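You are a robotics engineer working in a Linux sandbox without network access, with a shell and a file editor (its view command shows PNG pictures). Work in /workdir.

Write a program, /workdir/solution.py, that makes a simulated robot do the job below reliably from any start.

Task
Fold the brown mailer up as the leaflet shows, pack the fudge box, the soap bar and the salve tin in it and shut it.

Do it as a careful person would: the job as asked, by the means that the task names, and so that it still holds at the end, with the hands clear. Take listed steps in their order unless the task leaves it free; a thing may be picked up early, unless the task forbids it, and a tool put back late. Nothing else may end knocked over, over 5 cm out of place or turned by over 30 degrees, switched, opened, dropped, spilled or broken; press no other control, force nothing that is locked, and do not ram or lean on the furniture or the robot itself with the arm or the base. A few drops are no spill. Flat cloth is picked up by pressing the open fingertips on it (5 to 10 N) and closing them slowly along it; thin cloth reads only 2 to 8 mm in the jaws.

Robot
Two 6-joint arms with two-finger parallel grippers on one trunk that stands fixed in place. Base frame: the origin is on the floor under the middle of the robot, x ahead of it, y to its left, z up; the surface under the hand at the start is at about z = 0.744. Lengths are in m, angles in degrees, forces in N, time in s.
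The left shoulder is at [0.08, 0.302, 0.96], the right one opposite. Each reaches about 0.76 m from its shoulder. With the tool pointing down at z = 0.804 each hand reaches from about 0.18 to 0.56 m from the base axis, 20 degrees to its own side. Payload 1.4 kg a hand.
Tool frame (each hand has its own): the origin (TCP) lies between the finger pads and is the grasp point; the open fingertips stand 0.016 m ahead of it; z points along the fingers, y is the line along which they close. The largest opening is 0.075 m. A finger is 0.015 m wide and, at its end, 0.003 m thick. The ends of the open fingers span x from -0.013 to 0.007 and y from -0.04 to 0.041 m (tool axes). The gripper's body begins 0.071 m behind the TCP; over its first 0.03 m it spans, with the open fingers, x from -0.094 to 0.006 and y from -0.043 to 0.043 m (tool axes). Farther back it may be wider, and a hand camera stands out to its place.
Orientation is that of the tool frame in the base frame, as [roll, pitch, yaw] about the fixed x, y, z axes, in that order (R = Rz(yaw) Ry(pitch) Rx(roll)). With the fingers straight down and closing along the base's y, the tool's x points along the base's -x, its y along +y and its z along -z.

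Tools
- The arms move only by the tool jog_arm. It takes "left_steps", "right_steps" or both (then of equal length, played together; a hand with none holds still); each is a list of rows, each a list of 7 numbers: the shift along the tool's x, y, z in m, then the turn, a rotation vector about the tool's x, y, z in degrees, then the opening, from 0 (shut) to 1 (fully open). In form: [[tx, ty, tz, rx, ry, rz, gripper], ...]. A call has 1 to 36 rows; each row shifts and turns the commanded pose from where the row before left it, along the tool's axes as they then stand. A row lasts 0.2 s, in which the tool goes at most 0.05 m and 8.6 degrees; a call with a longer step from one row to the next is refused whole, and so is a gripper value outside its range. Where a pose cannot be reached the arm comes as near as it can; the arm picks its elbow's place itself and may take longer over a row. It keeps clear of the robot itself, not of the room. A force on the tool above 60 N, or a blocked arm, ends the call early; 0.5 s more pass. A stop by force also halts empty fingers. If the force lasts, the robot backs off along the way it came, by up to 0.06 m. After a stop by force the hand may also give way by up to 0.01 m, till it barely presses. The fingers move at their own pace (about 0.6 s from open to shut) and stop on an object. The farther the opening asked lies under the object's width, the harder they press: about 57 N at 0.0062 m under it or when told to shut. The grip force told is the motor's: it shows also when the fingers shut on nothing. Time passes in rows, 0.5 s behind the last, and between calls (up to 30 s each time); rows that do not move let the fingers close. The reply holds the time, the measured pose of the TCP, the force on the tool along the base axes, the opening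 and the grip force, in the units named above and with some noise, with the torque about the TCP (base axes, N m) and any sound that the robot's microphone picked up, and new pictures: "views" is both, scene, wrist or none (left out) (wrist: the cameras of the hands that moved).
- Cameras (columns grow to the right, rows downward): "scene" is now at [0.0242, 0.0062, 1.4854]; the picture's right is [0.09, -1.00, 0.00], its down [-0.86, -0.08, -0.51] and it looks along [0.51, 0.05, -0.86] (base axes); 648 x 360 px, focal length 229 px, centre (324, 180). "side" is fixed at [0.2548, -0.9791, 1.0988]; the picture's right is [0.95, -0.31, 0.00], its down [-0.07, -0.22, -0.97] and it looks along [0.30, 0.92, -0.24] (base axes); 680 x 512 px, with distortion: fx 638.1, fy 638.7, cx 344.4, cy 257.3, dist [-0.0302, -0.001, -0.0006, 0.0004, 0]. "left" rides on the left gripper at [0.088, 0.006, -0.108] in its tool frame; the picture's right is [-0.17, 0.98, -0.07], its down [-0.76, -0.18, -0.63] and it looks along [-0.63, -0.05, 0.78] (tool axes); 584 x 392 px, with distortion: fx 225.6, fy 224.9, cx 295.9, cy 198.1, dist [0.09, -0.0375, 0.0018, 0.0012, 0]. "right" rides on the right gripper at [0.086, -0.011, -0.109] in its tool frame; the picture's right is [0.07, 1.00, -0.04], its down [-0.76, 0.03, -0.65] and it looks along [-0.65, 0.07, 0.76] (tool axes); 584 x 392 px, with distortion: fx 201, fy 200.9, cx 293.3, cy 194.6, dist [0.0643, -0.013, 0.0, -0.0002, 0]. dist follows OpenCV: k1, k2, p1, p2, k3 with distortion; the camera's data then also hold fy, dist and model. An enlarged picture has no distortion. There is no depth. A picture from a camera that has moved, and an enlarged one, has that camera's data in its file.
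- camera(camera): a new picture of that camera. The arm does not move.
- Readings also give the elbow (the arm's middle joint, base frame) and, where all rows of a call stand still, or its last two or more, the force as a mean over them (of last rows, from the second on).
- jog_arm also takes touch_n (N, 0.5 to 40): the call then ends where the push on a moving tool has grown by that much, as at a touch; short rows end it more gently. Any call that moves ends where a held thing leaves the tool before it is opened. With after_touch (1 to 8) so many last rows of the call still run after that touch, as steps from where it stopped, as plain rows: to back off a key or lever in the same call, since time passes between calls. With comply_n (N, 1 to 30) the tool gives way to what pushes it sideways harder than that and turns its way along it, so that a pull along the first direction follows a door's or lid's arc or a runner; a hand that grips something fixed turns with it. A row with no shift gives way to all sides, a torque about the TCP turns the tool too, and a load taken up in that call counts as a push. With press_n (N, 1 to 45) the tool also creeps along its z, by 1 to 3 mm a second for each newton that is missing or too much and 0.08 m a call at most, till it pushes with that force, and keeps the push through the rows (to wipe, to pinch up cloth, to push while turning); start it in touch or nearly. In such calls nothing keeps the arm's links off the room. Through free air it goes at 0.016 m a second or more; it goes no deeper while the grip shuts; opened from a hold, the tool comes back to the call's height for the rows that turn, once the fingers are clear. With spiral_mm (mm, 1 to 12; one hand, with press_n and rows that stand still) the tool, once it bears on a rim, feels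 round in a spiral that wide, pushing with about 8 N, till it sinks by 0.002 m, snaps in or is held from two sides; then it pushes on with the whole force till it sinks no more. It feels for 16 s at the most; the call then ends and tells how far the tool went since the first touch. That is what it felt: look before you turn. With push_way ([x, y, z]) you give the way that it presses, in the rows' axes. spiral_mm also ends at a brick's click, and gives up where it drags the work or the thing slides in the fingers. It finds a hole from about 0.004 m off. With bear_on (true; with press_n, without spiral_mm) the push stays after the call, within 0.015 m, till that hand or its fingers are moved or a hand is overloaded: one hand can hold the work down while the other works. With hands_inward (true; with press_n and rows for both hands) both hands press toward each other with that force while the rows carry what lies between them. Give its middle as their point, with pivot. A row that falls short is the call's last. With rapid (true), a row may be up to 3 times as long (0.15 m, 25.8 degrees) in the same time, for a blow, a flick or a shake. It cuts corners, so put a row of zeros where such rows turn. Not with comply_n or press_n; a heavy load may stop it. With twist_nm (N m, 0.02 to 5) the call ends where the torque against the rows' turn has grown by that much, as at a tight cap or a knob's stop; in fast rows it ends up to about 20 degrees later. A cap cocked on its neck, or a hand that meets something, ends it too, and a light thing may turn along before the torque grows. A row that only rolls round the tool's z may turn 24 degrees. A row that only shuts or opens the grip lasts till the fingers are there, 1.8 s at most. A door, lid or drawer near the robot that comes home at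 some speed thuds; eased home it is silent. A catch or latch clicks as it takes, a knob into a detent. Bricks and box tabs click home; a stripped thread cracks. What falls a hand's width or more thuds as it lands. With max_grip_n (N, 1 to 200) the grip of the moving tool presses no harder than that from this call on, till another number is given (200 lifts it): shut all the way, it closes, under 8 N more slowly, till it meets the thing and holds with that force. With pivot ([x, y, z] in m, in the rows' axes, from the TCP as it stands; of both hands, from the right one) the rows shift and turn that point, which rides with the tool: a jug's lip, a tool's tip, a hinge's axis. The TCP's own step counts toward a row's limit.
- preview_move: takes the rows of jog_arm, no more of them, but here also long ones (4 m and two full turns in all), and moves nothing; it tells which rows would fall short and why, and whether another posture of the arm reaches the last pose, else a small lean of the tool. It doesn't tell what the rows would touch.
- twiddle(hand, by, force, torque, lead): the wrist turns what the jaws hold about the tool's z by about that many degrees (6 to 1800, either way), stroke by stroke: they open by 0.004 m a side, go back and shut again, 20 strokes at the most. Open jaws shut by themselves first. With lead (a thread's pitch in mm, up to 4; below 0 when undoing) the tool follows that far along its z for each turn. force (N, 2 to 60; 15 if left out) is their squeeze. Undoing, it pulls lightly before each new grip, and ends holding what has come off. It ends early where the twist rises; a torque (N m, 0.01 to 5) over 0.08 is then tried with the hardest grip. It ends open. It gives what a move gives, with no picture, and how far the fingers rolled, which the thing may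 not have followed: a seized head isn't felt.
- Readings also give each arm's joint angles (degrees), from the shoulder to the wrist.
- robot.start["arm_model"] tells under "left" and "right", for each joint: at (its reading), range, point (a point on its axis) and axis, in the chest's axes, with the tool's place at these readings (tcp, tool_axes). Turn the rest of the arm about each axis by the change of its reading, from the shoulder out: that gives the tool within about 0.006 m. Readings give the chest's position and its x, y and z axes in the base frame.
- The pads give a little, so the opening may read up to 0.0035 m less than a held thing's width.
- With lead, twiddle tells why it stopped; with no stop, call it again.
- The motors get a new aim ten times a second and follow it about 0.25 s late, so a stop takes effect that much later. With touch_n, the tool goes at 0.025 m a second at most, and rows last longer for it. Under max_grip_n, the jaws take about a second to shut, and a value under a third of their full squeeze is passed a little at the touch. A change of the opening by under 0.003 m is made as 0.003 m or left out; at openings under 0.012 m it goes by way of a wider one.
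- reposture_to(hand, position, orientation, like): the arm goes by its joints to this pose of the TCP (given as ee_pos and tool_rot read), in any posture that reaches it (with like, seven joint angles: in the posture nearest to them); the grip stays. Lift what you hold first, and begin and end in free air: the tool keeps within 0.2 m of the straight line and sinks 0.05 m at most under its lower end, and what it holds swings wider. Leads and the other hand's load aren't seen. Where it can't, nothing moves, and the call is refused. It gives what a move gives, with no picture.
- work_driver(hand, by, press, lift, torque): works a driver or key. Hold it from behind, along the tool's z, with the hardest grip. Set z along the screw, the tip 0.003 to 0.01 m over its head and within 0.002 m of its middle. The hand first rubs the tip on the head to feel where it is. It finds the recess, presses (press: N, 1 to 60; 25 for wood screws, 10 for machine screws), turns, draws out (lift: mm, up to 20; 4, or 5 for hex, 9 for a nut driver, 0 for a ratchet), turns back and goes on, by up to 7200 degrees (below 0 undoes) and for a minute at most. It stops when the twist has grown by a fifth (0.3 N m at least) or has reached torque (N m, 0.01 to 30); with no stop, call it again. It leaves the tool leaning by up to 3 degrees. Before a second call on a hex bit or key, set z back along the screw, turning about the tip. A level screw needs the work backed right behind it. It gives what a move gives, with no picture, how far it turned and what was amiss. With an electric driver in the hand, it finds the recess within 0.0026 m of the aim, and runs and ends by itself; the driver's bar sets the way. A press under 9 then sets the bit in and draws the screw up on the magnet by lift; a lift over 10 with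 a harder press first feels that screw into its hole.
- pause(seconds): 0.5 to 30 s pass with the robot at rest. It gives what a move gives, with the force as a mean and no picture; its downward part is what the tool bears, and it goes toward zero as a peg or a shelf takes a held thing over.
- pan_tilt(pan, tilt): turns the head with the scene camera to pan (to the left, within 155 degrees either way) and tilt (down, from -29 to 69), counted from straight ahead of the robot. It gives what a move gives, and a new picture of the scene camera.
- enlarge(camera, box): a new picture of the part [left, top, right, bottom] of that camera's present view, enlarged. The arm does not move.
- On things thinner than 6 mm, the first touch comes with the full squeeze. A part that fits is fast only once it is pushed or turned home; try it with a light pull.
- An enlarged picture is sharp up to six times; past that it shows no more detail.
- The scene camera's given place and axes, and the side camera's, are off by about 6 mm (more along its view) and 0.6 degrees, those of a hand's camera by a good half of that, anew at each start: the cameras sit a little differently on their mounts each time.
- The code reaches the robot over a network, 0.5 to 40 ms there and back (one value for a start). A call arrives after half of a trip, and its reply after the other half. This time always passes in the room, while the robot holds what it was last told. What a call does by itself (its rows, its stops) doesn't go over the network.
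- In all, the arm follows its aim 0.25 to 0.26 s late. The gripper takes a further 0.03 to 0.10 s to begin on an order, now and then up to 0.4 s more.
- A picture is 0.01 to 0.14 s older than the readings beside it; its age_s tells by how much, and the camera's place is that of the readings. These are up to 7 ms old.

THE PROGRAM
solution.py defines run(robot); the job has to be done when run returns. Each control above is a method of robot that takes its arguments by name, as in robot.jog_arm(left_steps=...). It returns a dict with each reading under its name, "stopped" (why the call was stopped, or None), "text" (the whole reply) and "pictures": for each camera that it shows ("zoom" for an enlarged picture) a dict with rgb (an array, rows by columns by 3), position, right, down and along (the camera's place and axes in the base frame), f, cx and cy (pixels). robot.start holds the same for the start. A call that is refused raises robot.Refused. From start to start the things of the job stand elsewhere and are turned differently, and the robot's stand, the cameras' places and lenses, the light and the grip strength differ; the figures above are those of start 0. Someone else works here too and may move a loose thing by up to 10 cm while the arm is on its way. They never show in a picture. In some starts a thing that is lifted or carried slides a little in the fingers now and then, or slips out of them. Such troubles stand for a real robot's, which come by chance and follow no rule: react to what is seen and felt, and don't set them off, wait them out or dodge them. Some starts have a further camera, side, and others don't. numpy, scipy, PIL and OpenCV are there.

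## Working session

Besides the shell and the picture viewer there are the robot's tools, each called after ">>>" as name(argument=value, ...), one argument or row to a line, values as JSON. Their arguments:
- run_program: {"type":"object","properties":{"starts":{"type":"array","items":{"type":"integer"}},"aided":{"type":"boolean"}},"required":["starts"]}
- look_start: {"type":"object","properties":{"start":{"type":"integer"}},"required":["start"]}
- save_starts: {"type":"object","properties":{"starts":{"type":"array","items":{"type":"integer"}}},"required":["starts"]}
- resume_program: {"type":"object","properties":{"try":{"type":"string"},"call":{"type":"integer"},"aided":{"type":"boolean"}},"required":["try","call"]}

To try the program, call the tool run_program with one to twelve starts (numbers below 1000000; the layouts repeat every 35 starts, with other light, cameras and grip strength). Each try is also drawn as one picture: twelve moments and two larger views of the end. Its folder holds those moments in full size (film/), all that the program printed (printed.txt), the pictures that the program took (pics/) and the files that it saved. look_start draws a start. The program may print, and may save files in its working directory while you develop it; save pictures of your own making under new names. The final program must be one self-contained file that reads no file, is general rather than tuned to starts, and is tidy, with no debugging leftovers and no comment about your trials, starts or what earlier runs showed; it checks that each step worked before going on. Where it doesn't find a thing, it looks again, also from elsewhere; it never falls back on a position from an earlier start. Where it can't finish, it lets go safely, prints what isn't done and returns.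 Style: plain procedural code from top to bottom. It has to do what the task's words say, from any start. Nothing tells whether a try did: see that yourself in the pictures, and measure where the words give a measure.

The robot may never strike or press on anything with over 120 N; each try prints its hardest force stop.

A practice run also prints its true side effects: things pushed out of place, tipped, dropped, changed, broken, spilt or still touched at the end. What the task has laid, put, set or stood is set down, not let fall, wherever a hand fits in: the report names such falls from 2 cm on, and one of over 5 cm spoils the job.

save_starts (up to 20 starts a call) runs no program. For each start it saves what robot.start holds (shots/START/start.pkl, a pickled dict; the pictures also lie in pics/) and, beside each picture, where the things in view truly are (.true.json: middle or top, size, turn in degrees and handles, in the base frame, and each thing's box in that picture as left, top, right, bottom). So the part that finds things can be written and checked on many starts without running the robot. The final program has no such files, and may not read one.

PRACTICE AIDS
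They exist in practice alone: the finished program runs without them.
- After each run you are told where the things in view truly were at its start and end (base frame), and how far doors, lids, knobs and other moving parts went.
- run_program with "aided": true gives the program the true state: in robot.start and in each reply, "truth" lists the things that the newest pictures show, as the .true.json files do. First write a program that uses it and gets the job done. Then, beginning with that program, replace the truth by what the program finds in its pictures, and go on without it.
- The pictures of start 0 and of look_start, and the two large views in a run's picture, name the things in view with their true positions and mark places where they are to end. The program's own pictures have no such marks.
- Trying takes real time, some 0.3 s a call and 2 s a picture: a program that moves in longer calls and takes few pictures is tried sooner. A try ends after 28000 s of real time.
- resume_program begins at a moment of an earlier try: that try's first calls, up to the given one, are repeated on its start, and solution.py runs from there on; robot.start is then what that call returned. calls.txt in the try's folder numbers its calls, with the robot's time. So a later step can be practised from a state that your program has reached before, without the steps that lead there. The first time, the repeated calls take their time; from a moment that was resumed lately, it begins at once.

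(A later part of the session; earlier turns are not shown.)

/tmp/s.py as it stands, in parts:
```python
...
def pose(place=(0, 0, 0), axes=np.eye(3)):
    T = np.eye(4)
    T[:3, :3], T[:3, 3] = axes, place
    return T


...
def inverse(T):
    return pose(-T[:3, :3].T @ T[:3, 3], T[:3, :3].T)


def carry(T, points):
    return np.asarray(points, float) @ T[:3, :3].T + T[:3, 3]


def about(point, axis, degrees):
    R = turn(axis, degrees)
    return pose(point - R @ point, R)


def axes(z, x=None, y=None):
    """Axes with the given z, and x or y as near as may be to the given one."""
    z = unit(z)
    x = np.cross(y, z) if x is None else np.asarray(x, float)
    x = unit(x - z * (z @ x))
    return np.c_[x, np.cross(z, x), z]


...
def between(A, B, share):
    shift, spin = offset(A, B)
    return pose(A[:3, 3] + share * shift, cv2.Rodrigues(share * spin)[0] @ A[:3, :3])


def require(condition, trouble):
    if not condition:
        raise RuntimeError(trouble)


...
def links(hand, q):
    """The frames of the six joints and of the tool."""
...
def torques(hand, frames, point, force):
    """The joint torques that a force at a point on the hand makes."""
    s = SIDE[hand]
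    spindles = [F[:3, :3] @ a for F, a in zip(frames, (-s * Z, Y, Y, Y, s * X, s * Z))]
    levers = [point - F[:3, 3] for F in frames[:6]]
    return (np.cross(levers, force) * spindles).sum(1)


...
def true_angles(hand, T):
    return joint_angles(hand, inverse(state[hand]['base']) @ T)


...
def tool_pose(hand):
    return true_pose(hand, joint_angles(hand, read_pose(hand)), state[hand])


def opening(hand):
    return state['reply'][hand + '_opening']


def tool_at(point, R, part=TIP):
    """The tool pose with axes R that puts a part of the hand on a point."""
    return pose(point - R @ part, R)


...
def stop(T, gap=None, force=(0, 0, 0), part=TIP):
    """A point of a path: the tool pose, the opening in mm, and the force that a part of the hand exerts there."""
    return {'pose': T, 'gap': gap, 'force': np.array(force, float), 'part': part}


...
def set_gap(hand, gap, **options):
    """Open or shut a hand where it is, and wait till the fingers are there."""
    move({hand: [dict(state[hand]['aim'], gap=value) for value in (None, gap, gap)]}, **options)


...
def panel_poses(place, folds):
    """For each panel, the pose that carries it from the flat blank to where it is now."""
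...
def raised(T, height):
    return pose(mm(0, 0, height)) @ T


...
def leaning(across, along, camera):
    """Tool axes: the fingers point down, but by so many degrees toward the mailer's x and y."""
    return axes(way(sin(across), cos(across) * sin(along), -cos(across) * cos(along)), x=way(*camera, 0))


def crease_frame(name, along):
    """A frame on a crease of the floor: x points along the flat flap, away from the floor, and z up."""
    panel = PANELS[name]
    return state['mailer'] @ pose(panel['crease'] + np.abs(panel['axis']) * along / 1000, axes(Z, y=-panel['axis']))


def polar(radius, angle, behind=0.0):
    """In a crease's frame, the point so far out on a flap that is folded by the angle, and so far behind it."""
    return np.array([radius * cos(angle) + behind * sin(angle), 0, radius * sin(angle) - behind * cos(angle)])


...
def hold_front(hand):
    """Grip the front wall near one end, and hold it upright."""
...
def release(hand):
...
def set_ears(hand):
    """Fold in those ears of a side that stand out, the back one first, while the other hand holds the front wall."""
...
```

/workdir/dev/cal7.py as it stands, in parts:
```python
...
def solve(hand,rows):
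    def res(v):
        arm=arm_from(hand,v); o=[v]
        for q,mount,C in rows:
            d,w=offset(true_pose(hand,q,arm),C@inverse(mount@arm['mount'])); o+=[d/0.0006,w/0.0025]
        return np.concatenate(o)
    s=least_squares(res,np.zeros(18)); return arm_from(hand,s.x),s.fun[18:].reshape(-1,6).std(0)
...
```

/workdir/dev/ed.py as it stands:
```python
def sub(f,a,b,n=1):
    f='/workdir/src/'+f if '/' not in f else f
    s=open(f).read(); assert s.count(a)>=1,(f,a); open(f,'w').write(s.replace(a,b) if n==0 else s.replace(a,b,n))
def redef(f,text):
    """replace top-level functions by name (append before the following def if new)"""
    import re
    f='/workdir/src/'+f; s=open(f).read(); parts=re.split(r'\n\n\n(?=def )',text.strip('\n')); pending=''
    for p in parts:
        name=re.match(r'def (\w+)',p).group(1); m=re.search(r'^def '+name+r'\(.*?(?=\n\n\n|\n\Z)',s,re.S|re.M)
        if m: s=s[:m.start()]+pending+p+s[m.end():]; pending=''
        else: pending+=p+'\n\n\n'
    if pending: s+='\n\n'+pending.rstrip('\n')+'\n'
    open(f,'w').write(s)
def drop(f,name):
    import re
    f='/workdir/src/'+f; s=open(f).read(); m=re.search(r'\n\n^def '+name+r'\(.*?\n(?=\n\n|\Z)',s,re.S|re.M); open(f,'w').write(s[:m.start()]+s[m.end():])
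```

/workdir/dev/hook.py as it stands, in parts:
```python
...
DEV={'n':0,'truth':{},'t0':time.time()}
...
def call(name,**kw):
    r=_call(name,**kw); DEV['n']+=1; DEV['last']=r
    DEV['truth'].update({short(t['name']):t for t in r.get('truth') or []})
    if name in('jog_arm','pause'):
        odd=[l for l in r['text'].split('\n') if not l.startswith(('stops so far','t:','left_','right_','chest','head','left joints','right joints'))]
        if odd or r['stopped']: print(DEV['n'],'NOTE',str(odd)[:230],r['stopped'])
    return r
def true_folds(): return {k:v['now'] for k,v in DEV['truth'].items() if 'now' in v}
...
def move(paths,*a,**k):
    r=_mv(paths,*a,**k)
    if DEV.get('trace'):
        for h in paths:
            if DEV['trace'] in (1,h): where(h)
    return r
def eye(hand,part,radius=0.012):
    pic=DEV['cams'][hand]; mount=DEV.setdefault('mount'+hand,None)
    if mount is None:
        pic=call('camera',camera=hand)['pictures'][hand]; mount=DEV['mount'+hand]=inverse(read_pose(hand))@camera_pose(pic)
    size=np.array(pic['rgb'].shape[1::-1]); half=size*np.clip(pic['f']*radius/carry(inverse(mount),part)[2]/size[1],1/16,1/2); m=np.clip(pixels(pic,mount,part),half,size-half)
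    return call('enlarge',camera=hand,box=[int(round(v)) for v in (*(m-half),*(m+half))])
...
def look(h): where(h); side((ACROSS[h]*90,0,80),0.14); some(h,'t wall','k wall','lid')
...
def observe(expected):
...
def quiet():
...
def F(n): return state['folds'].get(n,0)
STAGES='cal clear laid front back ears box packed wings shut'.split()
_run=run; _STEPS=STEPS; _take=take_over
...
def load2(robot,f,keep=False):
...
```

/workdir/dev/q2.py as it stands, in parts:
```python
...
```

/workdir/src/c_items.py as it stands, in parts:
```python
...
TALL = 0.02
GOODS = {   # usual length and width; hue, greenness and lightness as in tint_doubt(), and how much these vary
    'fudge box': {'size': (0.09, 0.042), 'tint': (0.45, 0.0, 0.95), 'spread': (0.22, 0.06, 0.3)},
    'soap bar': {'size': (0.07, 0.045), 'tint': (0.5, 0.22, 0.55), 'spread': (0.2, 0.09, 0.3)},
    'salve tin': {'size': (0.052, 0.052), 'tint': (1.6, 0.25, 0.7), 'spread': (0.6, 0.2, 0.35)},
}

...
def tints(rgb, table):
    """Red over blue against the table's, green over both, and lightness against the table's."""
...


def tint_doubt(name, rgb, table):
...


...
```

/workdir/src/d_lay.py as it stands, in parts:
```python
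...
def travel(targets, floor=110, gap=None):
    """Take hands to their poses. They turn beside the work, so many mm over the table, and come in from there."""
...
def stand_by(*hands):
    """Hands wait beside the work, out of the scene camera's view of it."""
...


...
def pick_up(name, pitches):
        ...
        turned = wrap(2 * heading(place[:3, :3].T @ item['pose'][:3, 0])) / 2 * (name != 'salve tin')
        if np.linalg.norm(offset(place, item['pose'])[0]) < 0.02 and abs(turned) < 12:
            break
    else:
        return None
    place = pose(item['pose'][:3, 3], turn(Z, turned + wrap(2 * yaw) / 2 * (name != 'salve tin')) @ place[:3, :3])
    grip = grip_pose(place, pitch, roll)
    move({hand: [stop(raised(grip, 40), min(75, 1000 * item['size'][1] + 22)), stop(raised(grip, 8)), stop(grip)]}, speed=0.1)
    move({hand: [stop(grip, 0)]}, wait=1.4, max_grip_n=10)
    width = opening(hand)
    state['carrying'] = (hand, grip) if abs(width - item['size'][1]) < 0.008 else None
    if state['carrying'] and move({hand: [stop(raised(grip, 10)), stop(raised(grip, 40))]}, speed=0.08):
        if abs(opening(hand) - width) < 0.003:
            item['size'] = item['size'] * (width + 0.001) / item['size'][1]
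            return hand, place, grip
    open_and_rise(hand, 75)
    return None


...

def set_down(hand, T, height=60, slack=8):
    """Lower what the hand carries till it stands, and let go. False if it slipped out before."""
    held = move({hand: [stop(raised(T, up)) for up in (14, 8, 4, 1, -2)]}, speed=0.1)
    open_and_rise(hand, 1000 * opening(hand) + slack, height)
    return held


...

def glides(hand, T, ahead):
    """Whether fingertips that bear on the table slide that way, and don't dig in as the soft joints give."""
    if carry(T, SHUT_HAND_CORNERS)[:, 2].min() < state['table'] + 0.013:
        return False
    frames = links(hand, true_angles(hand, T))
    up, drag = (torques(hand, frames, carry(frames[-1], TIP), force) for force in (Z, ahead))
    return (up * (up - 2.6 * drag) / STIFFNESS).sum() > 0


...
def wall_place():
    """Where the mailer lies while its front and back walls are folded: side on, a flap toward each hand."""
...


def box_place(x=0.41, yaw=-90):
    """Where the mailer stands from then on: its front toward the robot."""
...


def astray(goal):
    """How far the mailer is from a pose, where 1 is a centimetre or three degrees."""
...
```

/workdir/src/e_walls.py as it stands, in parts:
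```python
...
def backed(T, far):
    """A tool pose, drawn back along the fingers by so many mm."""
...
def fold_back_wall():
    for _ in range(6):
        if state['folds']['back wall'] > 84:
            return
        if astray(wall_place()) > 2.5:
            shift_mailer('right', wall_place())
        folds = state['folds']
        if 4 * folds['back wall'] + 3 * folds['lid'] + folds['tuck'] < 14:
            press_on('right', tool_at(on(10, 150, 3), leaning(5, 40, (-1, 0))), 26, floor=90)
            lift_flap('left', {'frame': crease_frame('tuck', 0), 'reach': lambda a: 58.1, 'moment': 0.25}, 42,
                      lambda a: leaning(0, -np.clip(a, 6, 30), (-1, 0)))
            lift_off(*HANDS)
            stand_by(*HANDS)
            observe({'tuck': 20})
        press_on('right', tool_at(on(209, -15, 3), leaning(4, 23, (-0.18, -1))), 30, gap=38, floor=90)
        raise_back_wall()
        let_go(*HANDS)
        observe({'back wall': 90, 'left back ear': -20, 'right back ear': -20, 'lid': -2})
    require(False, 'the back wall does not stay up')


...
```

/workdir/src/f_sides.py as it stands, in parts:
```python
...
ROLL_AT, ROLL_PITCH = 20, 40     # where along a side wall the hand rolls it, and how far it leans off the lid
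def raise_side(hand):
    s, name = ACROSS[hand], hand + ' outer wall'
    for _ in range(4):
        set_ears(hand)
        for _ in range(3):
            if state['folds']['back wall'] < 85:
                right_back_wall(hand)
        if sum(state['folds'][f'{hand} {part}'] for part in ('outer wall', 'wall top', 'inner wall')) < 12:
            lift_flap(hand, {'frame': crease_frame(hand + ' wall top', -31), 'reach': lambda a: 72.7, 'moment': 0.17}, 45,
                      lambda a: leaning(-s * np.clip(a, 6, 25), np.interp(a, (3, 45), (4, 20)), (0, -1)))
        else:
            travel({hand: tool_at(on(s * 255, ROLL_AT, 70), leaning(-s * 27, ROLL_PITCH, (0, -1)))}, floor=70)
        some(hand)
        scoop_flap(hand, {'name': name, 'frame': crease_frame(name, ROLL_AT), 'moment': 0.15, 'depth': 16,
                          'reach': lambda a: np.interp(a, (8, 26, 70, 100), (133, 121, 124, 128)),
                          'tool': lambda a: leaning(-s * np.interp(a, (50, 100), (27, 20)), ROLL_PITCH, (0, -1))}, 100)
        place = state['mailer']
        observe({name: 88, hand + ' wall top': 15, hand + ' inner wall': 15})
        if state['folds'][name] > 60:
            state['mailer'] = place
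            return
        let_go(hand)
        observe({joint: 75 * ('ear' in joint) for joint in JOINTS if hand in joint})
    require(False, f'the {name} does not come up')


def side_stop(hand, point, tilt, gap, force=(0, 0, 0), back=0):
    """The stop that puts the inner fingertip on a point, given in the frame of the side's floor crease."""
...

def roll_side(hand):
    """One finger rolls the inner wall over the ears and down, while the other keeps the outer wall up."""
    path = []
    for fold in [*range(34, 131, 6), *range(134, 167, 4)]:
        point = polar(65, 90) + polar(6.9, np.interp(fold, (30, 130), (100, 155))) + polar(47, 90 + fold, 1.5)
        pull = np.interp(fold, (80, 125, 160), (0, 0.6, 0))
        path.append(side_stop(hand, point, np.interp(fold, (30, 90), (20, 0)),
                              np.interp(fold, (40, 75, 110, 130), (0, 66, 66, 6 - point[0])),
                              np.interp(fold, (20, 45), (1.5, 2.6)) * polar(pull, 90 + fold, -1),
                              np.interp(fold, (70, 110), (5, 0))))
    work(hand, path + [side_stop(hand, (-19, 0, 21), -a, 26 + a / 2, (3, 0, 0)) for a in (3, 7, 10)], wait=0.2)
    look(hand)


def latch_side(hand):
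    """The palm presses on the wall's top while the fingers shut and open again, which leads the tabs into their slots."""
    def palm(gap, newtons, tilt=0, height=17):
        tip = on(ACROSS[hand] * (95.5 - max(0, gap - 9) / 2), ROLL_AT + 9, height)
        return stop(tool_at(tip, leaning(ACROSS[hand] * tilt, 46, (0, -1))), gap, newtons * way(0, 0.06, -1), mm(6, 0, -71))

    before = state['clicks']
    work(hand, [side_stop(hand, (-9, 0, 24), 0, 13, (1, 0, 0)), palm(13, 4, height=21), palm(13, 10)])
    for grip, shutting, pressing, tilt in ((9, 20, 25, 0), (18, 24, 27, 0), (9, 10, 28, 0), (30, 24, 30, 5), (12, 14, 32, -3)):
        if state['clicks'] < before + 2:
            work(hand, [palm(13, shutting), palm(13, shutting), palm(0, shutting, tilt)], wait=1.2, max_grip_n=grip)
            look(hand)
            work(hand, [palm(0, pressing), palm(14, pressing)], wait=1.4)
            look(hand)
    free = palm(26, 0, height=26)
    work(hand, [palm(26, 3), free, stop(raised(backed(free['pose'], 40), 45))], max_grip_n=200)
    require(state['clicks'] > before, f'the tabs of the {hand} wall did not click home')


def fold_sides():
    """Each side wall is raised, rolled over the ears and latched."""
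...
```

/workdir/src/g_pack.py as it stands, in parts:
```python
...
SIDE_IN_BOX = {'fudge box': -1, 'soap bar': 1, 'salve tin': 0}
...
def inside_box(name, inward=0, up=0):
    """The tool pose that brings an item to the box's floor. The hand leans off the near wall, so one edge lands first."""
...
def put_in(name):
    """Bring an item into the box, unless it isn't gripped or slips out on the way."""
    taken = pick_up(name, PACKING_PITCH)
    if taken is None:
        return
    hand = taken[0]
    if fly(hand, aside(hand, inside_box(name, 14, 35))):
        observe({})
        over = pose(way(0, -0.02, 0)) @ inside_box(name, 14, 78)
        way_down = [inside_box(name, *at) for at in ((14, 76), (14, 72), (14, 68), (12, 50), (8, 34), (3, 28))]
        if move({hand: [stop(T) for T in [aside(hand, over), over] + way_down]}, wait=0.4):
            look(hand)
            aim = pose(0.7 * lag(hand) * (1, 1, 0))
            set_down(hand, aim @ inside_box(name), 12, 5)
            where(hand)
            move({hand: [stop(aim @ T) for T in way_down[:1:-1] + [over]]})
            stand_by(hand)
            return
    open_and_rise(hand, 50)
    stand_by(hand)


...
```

```bash
cd /workdir && cat > /tmp/e.py <<'E'
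exec(open('/workdir/dev/ed.py').read())
sub('c_items.py',"""GOODS = {   # usual length and width; hue, greenness and lightness as in tint_doubt(), and how much these vary
    'fudge box': {'size': (0.09, 0.042), 'tint': (0.45, 0.0, 0.95), 'spread': (0.22, 0.06, 0.3)},
    'soap bar': {'size': (0.07, 0.045), 'tint': (0.5, 0.22, 0.55), 'spread': (0.2, 0.09, 0.3)},
    'salve tin': {'size': (0.052, 0.052), 'tint': (1.6, 0.25, 0.7), 'spread': (0.6, 0.2, 0.35)},
""","""GOODS = {   # usual size; colour as in tints(), and how much it varies; the grip it bears, and how far it gives in it
    'fudge box': {'size': (0.09, 0.042), 'tint': (0.45, 0.0, 0.95), 'spread': (0.22, 0.06, 0.3), 'grip': 3, 'give': 0.003},
    'soap bar': {'size': (0.07, 0.045), 'tint': (0.5, 0.22, 0.55), 'spread': (0.2, 0.09, 0.3), 'grip': 6, 'give': 0.001},
    'salve tin': {'size': (0.052, 0.052), 'tint': (1.6, 0.25, 0.7), 'spread': (0.6, 0.2, 0.35), 'grip': 6, 'give': 0.001},
""")
sub('d_lay.py',"""    move({hand: [stop(grip, 0)]}, wait=1.4, max_grip_n=10)
    width = opening(hand)
""","""    width = 1
    while opening(hand) < width - 0.001:
        width = opening(hand)
        move({hand: [stop(grip, 0)]}, wait=0.6, max_grip_n=GOODS[name]['grip'])
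""")
sub('d_lay.py',"(width + 0.001) / item","(width + GOODS[name]['give']) / item")
sub('d_lay.py',"def set_down(hand, T, height=60, slack=8):","def set_down(hand, T, height=60, slack=16):")
sub('g_pack.py',"set_down(hand, aim @ inside_box(name), 12, 5)","set_down(hand, aim @ inside_box(name), 12, 1000 * GOODS[name]['give'] + 4 + 3 * abs(SIDE_IN_BOX[name]))")
redef('d_lay.py','''
def glides(hand, T, ahead):
    """Whether fingertips that bear on the table slide that way, and don't dig in as the soft joints give."""
    frames = links(hand, true_angles(hand, T))
    levers = np.array([torques(hand, frames, carry(frames[-1], TIP), force) for force in (X, Y, Z)])
    stuck = np.linalg.solve(levers / STIFFNESS @ levers.T, ahead)
    return -stuck[2] < 0.5 * np.hypot(*stuck[:2]) and carry(T, SHUT_HAND_CORNERS)[:, 2].min() > state['table'] + 0.013
''')
redef('e_walls.py','''
def shift_mailer(goal):
    """Take the mailer by its front wall and slide it to a pose. The side that overhangs the table is tipped up."""
    grip = panel_poses(np.eye(4), state['folds'])['front wall'] @ tool_at(mm(25, -103, 1.5), axes(Y, x=-X))
    tipped = about(mm(236, 0, 0), Y, 4) @ grip
    travel({'right': backed(state['mailer'] @ grip, 50)}, floor=90, gap=30)
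    move({'right': [stop(state['mailer'] @ grip)]}, speed=0.1)
    set_gap('right', 0, max_grip_n=40)
    move({'right': [stop(between(state['mailer'], goal, u) @ tipped) for u in np.linspace(0, 1, 6)] + [stop(goal @ grip)]},
         speed=0.1, spin=30)
    set_gap('right', 30, max_grip_n=200)
    move({'right': [stop(backed(goal @ grip, 50))]}, speed=0.1)
    state['mailer'] = goal
    stand_by('right')
    observe({name: angle for name, angle in state['folds'].items() if 'ear' in name})


def fold_ears():
    for _ in range(3):
        if astray(box_place()) > 9:
            shift_mailer(box_place(yaw=-70))
    require(astray(box_place()) < 10, 'the mailer cannot be turned toward the robot')
    for hand in ('right', 'left'):
        hold_front(OTHER[hand])
        set_ears(hand)
        release(OTHER[hand])
''')
sub('e_walls.py',"shift_mailer('right', wall_place())","shift_mailer(wall_place())")
E
python3 /tmp/e.py; time python3 dev/q2.py; grep -h shift_mailer runs/117*/log.txt runs/123*/log.txt | awk '{print $5}' | tr '\n' ' '
cat > solution.py <<'E'
exec(open('/workdir/dev/hook.py').read())
def run(robot):
    load2(robot,'123_start90/S_back'); shift_mailer(box_place(yaw=-70)); hold_front('left')
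E
```

```text
0:2 1:3 2:3 3:3 4:5 5:6 6:2 7:2 8:3 9:6 10:5 11:3 12:4 13:1 14:2 15:7 16:6 17:3 18:3 19:6 20:3 21:2 22:5 23:2 24:2 25:6 26:4 27:3 28:6 29:6 30:3 31:3 32:6 33:5 34:5
3,-1,0.3 3,-4,0.0 -1,-5,0.0 -1,0,0.7 2,-4,0.7 3,-1,0.3 1,-2,1.3 1,-1,0.0 -1,-1,0.0 2,-1,0.0 4,-2,0.5 6,-2,0.5 4,-2,0.0 1,2,0.7 0,-6,0.7 1,-5,0.7 2,-4,0.3 3,-2,0.0 2,-1,0.0 -23,-22,29.5 Refused('row RuntimeError('an 3,-3,0.0 1,1,0.5 1,-0,0.0 3,5,0.0 
real	0m28.681s
user	0m55.350s
sys	0m0.144s
```

>>> resume_program(
  try="123_start90",
  call=176,
  aided=true,
)

```text
start 90: the program ran to its end; ended at 310 s after 20 calls; force stops 0; side effects: farm box front is still touched; picture: runs/127_start90/film.png
truly, at the start (base frame, m): brown mailer middle [0.483, 0.014, 0.74], turned -59.0 degrees; fudge box middle [0.517, 0.262, 0.749], turned 97.0 degrees; brown mailer inside top [0.486, 0.016, 0.742], turned -59.0 degrees; soap bar middle [0.696, 0.272, 0.749], turned 2.0 degrees; salve tin middle [0.539, -0.288, 0.748], turned 110.0 degrees; brown mailer front wall middle [0.405, -0.033, 0.74], turned to 0.0 degrees (shut 90.0, open 0.0); brown mailer right front ear middle [0.468, -0.136, 0.74], turned to -0.0 degrees (shut 90.0, open 0.0); brown mailer left front ear middle [0.343, 0.071, 0.74], turned to -0.0 degrees (shut 90.0, open 0.0); brown mailer right outer wall middle [0.551, -0.098, 0.74], turned to -0.0 degrees (shut 90.0, open 0.0); brown mailer left outer wall middle [0.415, 0.126, 0.74], turned to -0.0 degrees (shut 90.0, open 0.0); brown mailer right wall top middle [0.569, -0.128, 0.74], turned to 0.0 degrees (shut 90.0, open 0.0); brown mailer left wall top middle [0.396, 0.157, 0.74], turned to 0.0 degrees (shut 90.0, open 0.0); brown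 mailer right inner wall middle [0.587, -0.159, 0.74], turned to 0.0 degrees (shut 90.0, open 0.0); brown mailer back wall middle [0.561, 0.062, 0.74], turned to -0.0 degrees (shut 90.0, open 0.0); brown mailer left inner wall middle [0.378, 0.187, 0.74], turned to 0.0 degrees (shut 90.0, open 0.0); brown mailer right back ear middle [0.623, -0.043, 0.74], turned to 0.0 degrees (shut 90.0, open 0.0)
truly, at the end (base frame, m): brown mailer middle [0.419, -0.001, 0.74], turned -89.0 degrees; fudge box middle [0.558, 0.418, 0.749], turned 98.0 degrees; brown mailer inside top [0.423, -0.001, 0.742], turned -89.0 degrees; soap bar middle [0.696, 0.272, 0.749], turned 2.0 degrees; salve tin middle [0.539, -0.288, 0.748], turned 110.0 degrees; brown mailer left front ear middle [0.342, 0.113, 0.771], turned to -40.8 degrees (shut 90.0, open 0.0); brown mailer front wall middle [0.36, -0.002, 0.772], turned to 90.6 degrees (shut 90.0, open 0.0); brown mailer left outer wall middle [0.417, 0.13, 0.74], turned to 0.0 degrees (shut 90.0, open 0.0); brown mailer left wall top middle [0.417, 0.166, 0.74], turned to -0.0 degrees (shut 90.0, open 0.0); brown mailer back wall middle [0.479, 0.0, 0.773], turned to 89.1 degrees (shut 90.0, open 0.0); brown mailer right inner wall middle [0.421, -0.203, 0.741], turned to 0.4 degrees (shut 90.0, open 0.0); brown mailer left back ear middle [0.492, 0.117, 0.771], turned to -33.3 degrees (shut 90.0, open 0.0); brown mailer left lid wing middle [0.481, 0.111, 0.863], turned to 0.1 degrees (shut 90.0, open 0.0); brown mailer left inner wall middle [0.417, 0.201, 0.74], turned to 0.0 degrees (shut 90.0, open 0.0); brown mailer lid middle [0.483, 0.0, 0.862], turned to -2.6 degrees (shut 90.0, open 0.0); brown mailer right wall top middle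 [0.421, -0.168, 0.741], turned to -0.0 degrees (shut 90.0, open 0.0)
truly, parts that move: brown mailer front wall turns from 90 (shut) to 0 (open) degrees: 0 at the start, 0 to 94 on the way, 90.6 at the end; brown mailer right front ear turns from 90 (shut) to 0 (open) degrees: -0 at the start, -40.8 to -0 on the way, -40.8 at the end; brown mailer left front ear turns from 90 (shut) to 0 (open) degrees: -0 at the start, -40.8 to -0 on the way, -40.8 at the end; brown mailer right outer wall turns from 90 (shut) to 0 (open) degrees: -0 at the start, -0 to 0.7 on the way, 0.6 at the end; brown mailer left outer wall turns from 90 (shut) to 0 (open) degrees: -0 at the start, -0.6 to 0.1 on the way, 0 at the end; brown mailer right wall top turns from 90 (shut) to 0 (open) degrees: 0 at the start, -0.4 to 0 on the way, -0 at the end; brown mailer left wall top turns from 90 (shut) to 0 (open) degrees: 0 at the start, 0 to 0 on the way, -0 at the end; brown mailer right inner wall turns from 90 (shut) to 0 (open) degrees: 0 at the start, 0 to 0.4 on the way, 0.4 at the end
shift_mailer 188 t=299 moved -1,5,0.0 bw=89 lfe=-39 lbe=-34 rfe=-42 rbe=-32 | err 0.1,-0.4,0.3 true 
slide 195 t=310 moved -2,2,0.8 fw=91 | err 0.1,-0.5,0.5 true
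```

```bash
cd /workdir
cat > /tmp/e.py <<'E'
exec(open('/workdir/dev/ed.py').read())
redef('f_sides.py','''
def roll_side(hand):
    """One finger rolls the inner wall over the ears, close to its crease, while the other keeps the outer wall up."""
    path = [side_stop(hand, point, 20, 0, back=5) for point in ((20, 0, 98), (26, 0, 87), (5, 0, 92))]
    for fold in range(34, 167, 6):
        point = polar(65, 90) + polar(6.9, np.interp(fold, (30, 130), (100, 155))) + polar(28, 90 + fold, 1.5)
        pull = np.interp(fold, (80, 125, 160), (0, 0.4, 0))
        path.append(side_stop(hand, point, np.interp(fold, (30, 90), (20, 0)),
                              np.interp(fold, (40, 75, 110, 130), (0, 54, 54, 6 - point[0])),
                              np.interp(fold, (20, 45), (2, 4.2)) * polar(pull, 90 + fold, -1),
                              np.interp(fold, (70, 110), (5, 0))))
    work(hand, path, wait=0.2)
    look(hand)
''')
sub('f_sides.py',"[side_stop(hand, (-9, 0, 24), 0, 13, (1, 0, 0)), palm(13, 4, height=21), palm(13, 10)]","[palm(26, 2, height=38), palm(26, 4, height=28), palm(24, 6, height=19), palm(13, 10)]")
E
python3 /tmp/e.py
cat > dev/t_roll.py <<'E'
def slow(n=2):
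    global work
    _w=work
    def work(hand,path,**o):
        for i in range(0,len(path),n):
            _w(hand,path[i:i+n],**(o if i+n>=len(path) else {k:v for k,v in o.items() if k!='wait'})); brief(hand)
    return _w
def brief(hand):
    a=state[hand]['aim']; fr=inverse(crease_frame(hand+' outer wall',0)); R=a['pose'][:3,:3]
    p=1000*carry(fr@tool_pose(hand),pad(R,way(-ACROSS[hand],0,0),1000*opening(hand))); e=1000*fr[:3,:3]@lag(hand); g=1000*opening(hand)
    call('camera',camera='scene'); call('camera',camera=hand); f=true_folds()
    print(DEV['n'],f"{p[0]:.0f},{p[2]:.0f} lag {e[0]:.0f},{e[2]:.0f} g{g:.0f}",*[f"{f[hand+' '+k]:.0f}" for k in ('outer wall','wall top','inner wall')],end=' | ')
def t_roll(robot,src,hand='left'):
    global work
    load2(robot,src); quiet(); hold_front(OTHER[hand]); raise_side(hand); w=slow(); roll_side(hand); print(); latch_side(hand); print()
E
cat > solution.py <<'E'
exec(open('/workdir/dev/hook.py').read()); exec(open('/workdir/dev/t_roll.py').read())
def run(robot): t_roll(robot,'123_start77/S_ears')
E
```

```text
(no output)
```

>>> resume_program(
  try="123_start77",
  call=240,
  aided=true,
)

```text
start 77: the program crashed; ended at 461 s after 124 calls; force stops 0; side effects: farm box front is still touched; farm box right front ear is still touched; picture: runs/128_start77/film.png
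truly, at the start (base frame, m): brown mailer middle [0.43, -0.096, 0.749], turned 6.0 degrees; fudge box middle [0.646, 0.25, 0.758], turned -129.0 degrees; brown mailer inside top [0.429, -0.092, 0.751], turned 6.0 degrees; soap bar middle [0.499, 0.264, 0.758], turned -7.0 degrees; salve tin middle [0.378, -0.332, 0.757], turned 83.0 degrees; brown mailer left front ear middle [0.319, -0.199, 0.749], turned to -0.0 degrees (shut 90.0, open 0.0); brown mailer left lid wing middle [0.299, 0.073, 0.749], turned to 0.0 degrees (shut 90.0, open 0.0); brown mailer lid middle [0.41, 0.084, 0.749], turned to -0.0 degrees (shut 90.0, open 0.0); brown mailer left outer wall middle [0.3, -0.11, 0.749], turned to -0.0 degrees (shut 90.0, open 0.0); brown mailer front wall middle [0.44, -0.187, 0.749], turned to 0.0 degrees (shut 90.0, open 0.0); brown mailer tuck flap middle [0.4, 0.17, 0.749], turned to -0.0 degrees (shut 90.0, open 0.0); brown mailer left wall top middle [0.264, -0.114, 0.749], turned to 0.0 degrees (shut 90.0, open 0.0); brown mailer left back ear middle [0.299, -0.02, 0.749], turned to 0.0 degrees (shut 90.0, open 0.0); brown mailer left inner wall middle [0.229, -0.118, 0.749], turned to 0.0 degrees (shut 90.0, open 0.0); brown mailer back wall middle [0.42, -0.005, 0.749], turned to -0.0 degrees (shut 90.0, open 0.0); brown mailer right lid wing middle [0.52, 0.097, 0.749], turned to 0.0 degrees (shut 90.0, open 0.0)
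truly, at the end (base frame, m): brown mailer middle [0.413, 0.003, 0.75], turned -89.0 degrees; fudge box middle [0.431, 0.446, 0.758], turned -128.0 degrees; brown mailer inside top [0.417, 0.003, 0.751], turned -89.0 degrees; soap bar middle [0.557, 0.422, 0.758], turned -6.0 degrees; salve tin middle [0.378, -0.332, 0.757], turned 83.0 degrees; brown mailer right front ear middle [0.381, -0.099, 0.78], turned to 74.9 degrees (shut 90.0, open 0.0); brown mailer left inner wall middle [0.411, 0.11, 0.814], turned to 78.6 degrees (shut 90.0, open 0.0); brown mailer front wall middle [0.354, 0.002, 0.782], turned to 90.5 degrees (shut 90.0, open 0.0); brown mailer left wall top middle [0.41, 0.142, 0.805], turned to 38.5 degrees (shut 90.0, open 0.0); brown mailer left front ear middle [0.379, 0.098, 0.781], turned to 89.2 degrees (shut 90.0, open 0.0); brown mailer left outer wall middle [0.411, 0.122, 0.776], turned to 51.8 degrees (shut 90.0, open 0.0); brown mailer left back ear middle [0.445, 0.1, 0.782], turned to 88.1 degrees (shut 90.0, open 0.0); brown mailer left lid wing middle [0.48, 0.115, 0.873], turned to 0.2 degrees (shut 90.0, open 0.0); brown mailer right outer wall middle [0.415, -0.128, 0.749], turned to 0.5 degrees (shut 90.0, open 0.0); brown mailer right back ear middle [0.448, -0.091, 0.781], turned to 91.2 degrees (shut 90.0, open 0.0); brown mailer right wall top middle [0.415, -0.163, 0.749], turned to 0.0 degrees (shut 90.0, open 0.0)
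truly, parts that move: brown mailer left front ear turns from 90 (shut) to 0 (open) degrees: -0 at the start, -76.2 to 159.1 on the way, 89.2 at the end; brown mailer left lid wing turns from 90 (shut) to 0 (open) degrees: 0 at the start, 0 to 0.2 on the way, 0.2 at the end; brown mailer lid turns from 90 (shut) to 0 (open) degrees: -0 at the start, -20.8 to 3.2 on the way, -6.6 at the end; brown mailer left outer wall turns from 90 (shut) to 0 (open) degrees: -0 at the start, -0 to 90.6 on the way, 51.8 at the end; brown mailer front wall turns from 90 (shut) to 0 (open) degrees: 0 at the start, 0 to 160.7 on the way, 90.5 at the end; brown mailer tuck flap turns from 90 (shut) to 0 (open) degrees: -0 at the start, -0 to 41.5 on the way, 18.2 at the end; brown mailer left wall top turns from 90 (shut) to 0 (open) degrees: 0 at the start, 0 to 73.5 on the way, 38.5 at the end; brown mailer left back ear turns from 90 (shut) to 0 (open) degrees: 0 at the start, -68.9 to 152.5 on the way, 88.1 at the end
slide 249 t=383 moved 1,-1,0.0 fw=90 | err 1.3,-0.6,-0.4 true lfe=92 rfe=89 rwt=0
right_back_wall 255 t=392 moved 0,1,0.0 bw=90 | err 1.2,0.1,-0.4 true lfe=92 rfe=89 rwt=0
raise_side 267 t=412 moved -0,0,0.0 low=78 lwt=12 liw=14 | err -0.0,-0.1,-0.1 true lfe=92 liw=45 rfe=89
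271 31,87 lag -3,-1 g0 65 7 36 | 274 -15,91 lag 0,4 g0 90 10 40 | 277 -22,88 lag 2,3 g10 90 13 51 | 280 -30,85 lag 6,0 g28 90 16 58 | 283 -35,80 lag 9,0 g46 90 17 69 | 286 -32,68 lag 2,6 g54 86 17 92 | 289 -29,61 lag -2,7 g54 81 16 106 | 292 -32,57 lag 0,4 g54 81 15 108 | 295 -33,56 lag 2,-1 g48 81 12 111 | 298 -25,47 lag -2,3 g35 88 13 126 | 301 -20,43 lag -2,2 g30 90 12 136 | 304 -17,40 lag -0,2 g26 90 14 139 | 307 -16,40 lag 3,0 g22 90 16 138 | 
310 -23,29 lag -0,-4 g27 90 17 138 | 313 -12,23 lag 1,-9 g16 91 38 131 | 316 -10,17 lag 1,-5 g14 90 47 126 | 319 -7,17 lag 2,-5 g11 90 54 123 | 322 -10,9 lag 2,0 g17 90 74 98 | 325 -11,10 lag 2,-0 g16 90 73 99 | 328 -9,12 lag 3,-2 g15 89 73 100 | 331 -9,9 lag 1,0 g15 89 73 101 | 334 -11,17 lag 1,-3 g15 90 72 101 | 337 -10,17 lag 2,-3 g15 90 72 102 | 340 -9,8 lag 1,1 g15 90 72 102 | 343 -10,12 lag 2,-2 g15 90 72 102 | 346 -5,9 lag -0,0 g11 90 69 111 | 349 -8,7 lag 1,1 g15 90 72 102 | 352 -10,16 lag 2,-4 g15 90 72 102 | 355 -9,17 lag 2,-4 g14 90 71 103 | 358 -8,5 lag -1,1 g16 90 70 105 | 361 -23,23 lag -1,1 g27 89 60 103 | 364 -24,97 lag -1,0 g27 52 38 79 | Traceback (most recent call last):
  File "<frozen runpy>", line 203, in _run_module_as_main
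  File "<frozen runpy>", line 88, in _run_code
  File "solution.py", line 2, in run
    def run(robot): t_roll(robot,'123_start77/S_ears')
                    ~~~~~~^^^^^^^^^^^^^^^^^^^^^^^^^^^^
  File "<string>", line 15, in t_roll
  File "/workdir/src/f_sides.py", line 138, in latch_side
    require(state['clicks'] > before, f'the tabs of the {hand} wall did not click home')
    ~~~~~~~^^^^^^^^^^^^^^^^^^^^^^^^^^^^^^^^^^^^^^^^^^^^^^^^^^^^^^^^^^^^^^^^^^^^^^^^^^^^^
  File "/workdir/src/a_base.py", line 95, in require
    raise RuntimeError(trouble)
RuntimeError: the tabs of the left wall did not click home
```

```bash
cd /workdir && for d in runs/117* runs/123*; do echo -n "$(basename $d | sed 's/_start/_/'): "; awk '/^SAVED/{printf "%s ",$2} /^FAILED/{exit} ($4=="left"||$4=="right") && $5=="at" && $2+0>0 {printf "%s>%s ",$2,$3}' $d/log.txt | sed 's/cal clear laid//; s/box.*//' | cut -c1-260; echo; done | grep .
```

```text
117_74: cal clear 58>40 front 58>40 back ears 61>62 61>62 
117_75: cal clear 
117_76: cal clear 58>45 front 58>40 back ears 61>61 
117_77: cal clear 58>39 front 58>42 back ears 61>63 
117_78: cal clear 58>84 58>83 58>83 58>83 58>84 58>83 58>85 58>84 58>84 58>83 58>84 58>84 58>84 58>85 58>85 58>85 58>85 58>86 58>85 58>86 
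117_79: cal clear 58>42 front 58>39 back ears 61>63 61>65 
117_80: cal clear 58>44 front 58>48 back ears 61>65 
117_81: cal clear 58>41 front 58>40 back ears 61>61 61>68 
117_82: cal clear 58>43 front 58>43 back ears 61>65 
117_83: cal clear 58>38 front 58>44 back ears 61>64 
117_85: cal clear 58>86 58>58 front 58>38 
117_86: cal clear 58>43 front 58>33 68>36 75>37 back ears 61>60 61>65 
123_76: cal clear 58>46 front 58>42 back ears 61>64 61>65 
123_77: cal clear 58>37 64>41 front 58>41 back ears 61>63 
123_80: cal clear 58>39 front 58>43 back ears 61>63 
123_82: cal clear 
123_87: cal clear 58>38 front 58>37 back ears 61>61 
123_88: cal clear 58>39 front 58>40 back ears 61>64 
123_89: cal clear 58>41 front 58>42 back ears 61>66 
123_90: cal clear 58>41 front 58>39 back 
123_92: cal clear 58>34 68>39 front 58>45 back ears 61>66 
123_93: cal clear 58>37 front 58>45 back ears 61>66 61>66 
123_94: cal clear 58>37 64>40 front 58>42 back ears 61>63 
123_95: cal clear 58>36 65>40 front 58>37 64>38 back ears 61>64 
```

```bash
cd /workdir
cat > /tmp/e.py <<'E'
exec(open('/workdir/dev/ed.py').read())
sub('f_sides.py',"'moment': 0.17}, 45,","'moment': 0.17}, 31,")
sub('f_sides.py',"np.interp(a, (3, 45), (4, 20))","np.interp(a, (3, 31), (4, 15))")
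redef('f_sides.py','''
def roll_side(hand):
    """One finger rolls the inner wall over the ears, close to its crease, while the other keeps the outer wall up."""
    path = [side_stop(hand, point, 20, 0, back=5) for point in ((20, 0, 96), (28, 0, 80), (8, 0, 86))]
    for fold in range(28, 161, 6):
        point = polar(65, 90) + polar(6.9, np.interp(fold, (30, 130), (102, 170))) + polar(20, 90 + fold, 1.5)
        pull = np.interp(fold, (30, 70, 125, 160), (0, 0.2, 0.3, 0))
        path.append(side_stop(hand, point, np.interp(fold, (30, 120), (20, 0)),
                              np.interp(fold, (40, 70, 105, 130), (0, 46, 46, 6 - point[0])),
                              np.interp(fold, (20, 45, 120), (3, 6.5, 5)) * polar(pull, 90 + fold, -1),
                              np.interp(fold, (70, 110), (5, 0))))
    work(hand, path, wait=0.2)
    look(hand)
''')
sub('f_sides.py',"[palm(26, 2, height=38), palm(26, 4, height=28), palm(24, 6, height=19), palm(13, 10)]","[palm(24, 2, height=44), palm(26, 4, height=30), palm(24, 6, height=19), palm(13, 10)]")
E
python3 /tmp/e.py; sed -i 's/quiet(); hold_front/look=globals()["look"]=lambda h:None; hold_front/' dev/t_roll.py; cat solution.py
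```

```text
exec(open('/workdir/dev/hook.py').read()); exec(open('/workdir/dev/t_roll.py').read())
def run(robot): t_roll(robot,'123_start77/S_ears')
```

>>> resume_program(
  try="123_start77",
  call=240,
  aided=true,
)

```text
start 77: the program ran to its end; ended at 459 s after 126 calls; force stops 0; side effects: farm box front is still touched; farm box right front ear is still touched; picture: runs/129_start77/film.png
truly, at the start (base frame, m): brown mailer middle [0.43, -0.096, 0.749], turned 6.0 degrees; fudge box middle [0.646, 0.25, 0.758], turned -129.0 degrees; brown mailer inside top [0.429, -0.092, 0.751], turned 6.0 degrees; soap bar middle [0.499, 0.264, 0.758], turned -7.0 degrees; salve tin middle [0.378, -0.332, 0.757], turned 83.0 degrees; brown mailer left front ear middle [0.319, -0.199, 0.749], turned to -0.0 degrees (shut 90.0, open 0.0); brown mailer left lid wing middle [0.299, 0.073, 0.749], turned to 0.0 degrees (shut 90.0, open 0.0); brown mailer lid middle [0.41, 0.084, 0.749], turned to -0.0 degrees (shut 90.0, open 0.0); brown mailer left outer wall middle [0.3, -0.11, 0.749], turned to -0.0 degrees (shut 90.0, open 0.0); brown mailer front wall middle [0.44, -0.187, 0.749], turned to 0.0 degrees (shut 90.0, open 0.0); brown mailer tuck flap middle [0.4, 0.17, 0.749], turned to -0.0 degrees (shut 90.0, open 0.0); brown mailer left wall top middle [0.264, -0.114, 0.749], turned to 0.0 degrees (shut 90.0, open 0.0); brown mailer left back ear middle [0.299, -0.02, 0.749], turned to 0.0 degrees (shut 90.0, open 0.0); brown mailer left inner wall middle [0.229, -0.118, 0.749], turned to 0.0 degrees (shut 90.0, open 0.0); brown mailer back wall middle [0.42, -0.005, 0.749], turned to -0.0 degrees (shut 90.0, open 0.0);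 brown mailer right lid wing middle [0.52, 0.097, 0.749], turned to 0.0 degrees (shut 90.0, open 0.0)
truly, at the end (base frame, m): brown mailer middle [0.413, 0.003, 0.749], turned -90.0 degrees; fudge box middle [0.431, 0.446, 0.758], turned -128.0 degrees; brown mailer inside top [0.417, 0.003, 0.751], turned -90.0 degrees; soap bar middle [0.557, 0.422, 0.758], turned -6.0 degrees; salve tin middle [0.378, -0.332, 0.757], turned 83.0 degrees; brown mailer right front ear middle [0.381, -0.098, 0.78], turned to 77.9 degrees (shut 90.0, open 0.0); brown mailer left wall top middle [0.413, 0.098, 0.814], turned to 91.4 degrees (shut 90.0, open 0.0); brown mailer front wall middle [0.355, 0.003, 0.781], turned to 90.3 degrees (shut 90.0, open 0.0); brown mailer left inner wall middle [0.413, 0.094, 0.782], turned to 88.0 degrees (shut 90.0, open 0.0); brown mailer left outer wall middle [0.413, 0.101, 0.782], turned to 89.6 degrees (shut 90.0, open 0.0); brown mailer left front ear middle [0.38, 0.098, 0.78], turned to 89.5 degrees (shut 90.0, open 0.0); brown mailer left lid wing middle [0.48, 0.114, 0.872], turned to 0.2 degrees (shut 90.0, open 0.0); brown mailer left back ear middle [0.446, 0.098, 0.781], turned to 89.5 degrees (shut 90.0, open 0.0); brown mailer right outer wall middle [0.414, -0.128, 0.749], turned to 0.0 degrees (shut 90.0, open 0.0); brown mailer right back ear middle [0.447, -0.091, 0.781], turned to 91.2 degrees (shut 90.0, open 0.0); brown mailer right wall top middle [0.414, -0.164, 0.749], turned to 0.0 degrees (shut 90.0, open 0.0)
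truly, parts that move: brown mailer left front ear turns from 90 (shut) to 0 (open) degrees: -0 at the start, -0 to 92.2 on the way, 89.5 at the end; brown mailer left lid wing turns from 90 (shut) to 0 (open) degrees: 0 at the start, 0 to 0.2 on the way, 0.2 at the end; brown mailer lid turns from 90 (shut) to 0 (open) degrees: -0 at the start, -6.7 to -0 on the way, -6.7 at the end; brown mailer left outer wall turns from 90 (shut) to 0 (open) degrees: -0 at the start, -0 to 90.5 on the way, 89.6 at the end; brown mailer front wall turns from 90 (shut) to 0 (open) degrees: 0 at the start, 0 to 92.3 on the way, 90.3 at the end; brown mailer tuck flap turns from 90 (shut) to 0 (open) degrees: -0 at the start, -0 to -0 on the way, -0 at the end; brown mailer left wall top turns from 90 (shut) to 0 (open) degrees: 0 at the start, 0 to 91.5 on the way, 91.4 at the end; brown mailer left back ear turns from 90 (shut) to 0 (open) degrees: 0 at the start, 0 to 91.6 on the way, 89.5 at the end
slide 249 t=383 moved 0,-1,0.0 fw=91 | err 0.9,-0.6,-0.4 true lfe=92 rfe=89 rwt=0
right_back_wall 255 t=392 moved 1,-1,0.0 bw=89 | err 1.8,-0.9,-0.4 true lfe=92 rfe=89 rwt=0
260 44 43 left at [-214.8  -34.    51.9] err [ 2.1 -3.   1.2] F [ 6.  -1.6 -3.9] gap 75.0 q [  6.  17. 126.  22.  66.  13.]
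     lfe=92 lw=0 low=1 lwt=4 lbe=88 liw=12
raise_side 269 t=412 moved -0,0,0.0 low=89 lwt=22 liw=14 | err 0.3,-1.2,0.1 true lfe=92 lwt=11 liw=26 rfe=89
273 33,80 lag -3,-1 g0 68 6 18 | 276 -7,86 lag -1,3 g0 90 16 29 | 279 -11,84 lag -2,3 g0 90 23 33 | 282 -18,82 lag 2,1 g18 90 35 35 | 285 -29,78 lag 10,1 g37 90 47 36 | 288 -33,73 lag 11,1 g46 90 55 36 | 291 -28,61 lag 4,8 g46 83 80 36 | 294 -28,58 lag 4,6 g46 84 77 42 | 297 -26,53 lag 1,7 g42 85 67 63 | 300 -20,46 lag -2,9 g34 87 65 81 | 303 -11,39 lag -9,12 g29 89 72 94 | 306 -7,37 lag -10,11 g26 89 73 99 | 309 -6,37 lag -6,9 g21 89 73 99 | 
312 -20,19 lag -3,6 g24 89 72 93 | 315 -11,15 lag 0,-3 g16 90 72 101 | 318 -11,12 lag 1,-3 g16 89 73 100 | 321 -10,13 lag 2,-3 g16 89 73 100 | 324 -9,8 lag -0,0 g16 90 73 100 | 327 -10,8 lag 1,-0 g15 90 72 101 | 330 -8,8 lag 1,0 g15 89 72 101 | 333 -9,7 lag -0,0 g15 90 72 101 | 336 -11,15 lag -0,-3 g15 90 72 101 | 339 -10,16 lag 1,-4 g15 90 72 102 | 342 -8,6 lag -1,1 g15 90 72 102 | 345 -9,8 lag 0,0 g15 90 72 102 | 348 -9,7 lag 1,0 g14 90 69 108 | 351 -6,6 lag -0,1 g14 90 70 109 | 354 -10,15 lag 1,-4 g14 90 70 109 | 357 -5,16 lag 2,-4 g9 90 70 110 | 358 NOTE ['heard: click, click'] None
360 -7,3 lag -1,3 g14 90 91 89 | 363 -22,23 lag -2,1 g26 90 92 88 | 366 -23,97 lag -2,0 g26 90 91 88 |
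```

```bash
cd /workdir
cat > /tmp/e.py <<'E'
exec(open('/workdir/dev/ed.py').read())
redef('f_sides.py','''
def latch_side(hand):
    """The fingers hold the double wall just shut, with the tabs over their slots, and the palm presses on its top."""
    def palm(gap, newtons=0, height=22, tilt=0):
        tip = on(ACROSS[hand] * (95 - (gap - 10) / 2), ROLL_AT + 9, height)
        return stop(tool_at(tip, leaning(ACROSS[hand] * tilt, 46, (0, -1))), gap, newtons * way(0, 0.06, -1), mm(6, 0, -71))

    before = state['clicks']
    work(hand, [palm(24, 1, 44), palm(27, 2, 32)])
    for gap, newtons, tilt in ((10, 26, 0), (12, 28, 0), (8.5, 30, 0), (11, 30, 3), (11, 32, -3)):
        if state['clicks'] < before + 2:
            work(hand, [palm(24, 1), palm(17), palm(17), dict(palm(17), gap=gap), palm(gap, tilt=tilt)], wait=0.6)
            look(hand)
            work(hand, [palm(gap, 4, 17, tilt), palm(gap, newtons, 17, tilt)], wait=2)
            look(hand)
            work(hand, [palm(gap, 3, 17, tilt)])
    free = palm(26, 0, 26)
    work(hand, [free, free, stop(raised(backed(free['pose'], 40), 45))])
    require(state['clicks'] > before, f'the tabs of the {hand} wall did not click home')
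''')
E
python3 /tmp/e.py; cat >> dev/t_roll.py <<'E'
def t_sides(robot,src):
    load2(robot,src); globals()['look']=brief; fold_sides()
E
cat > solution.py <<'E'
exec(open('/workdir/dev/hook.py').read()); exec(open('/workdir/dev/t_roll.py').read())
def run(robot): t_sides(robot,'123_start77/S_ears')
E
```

```text
(no output)
```

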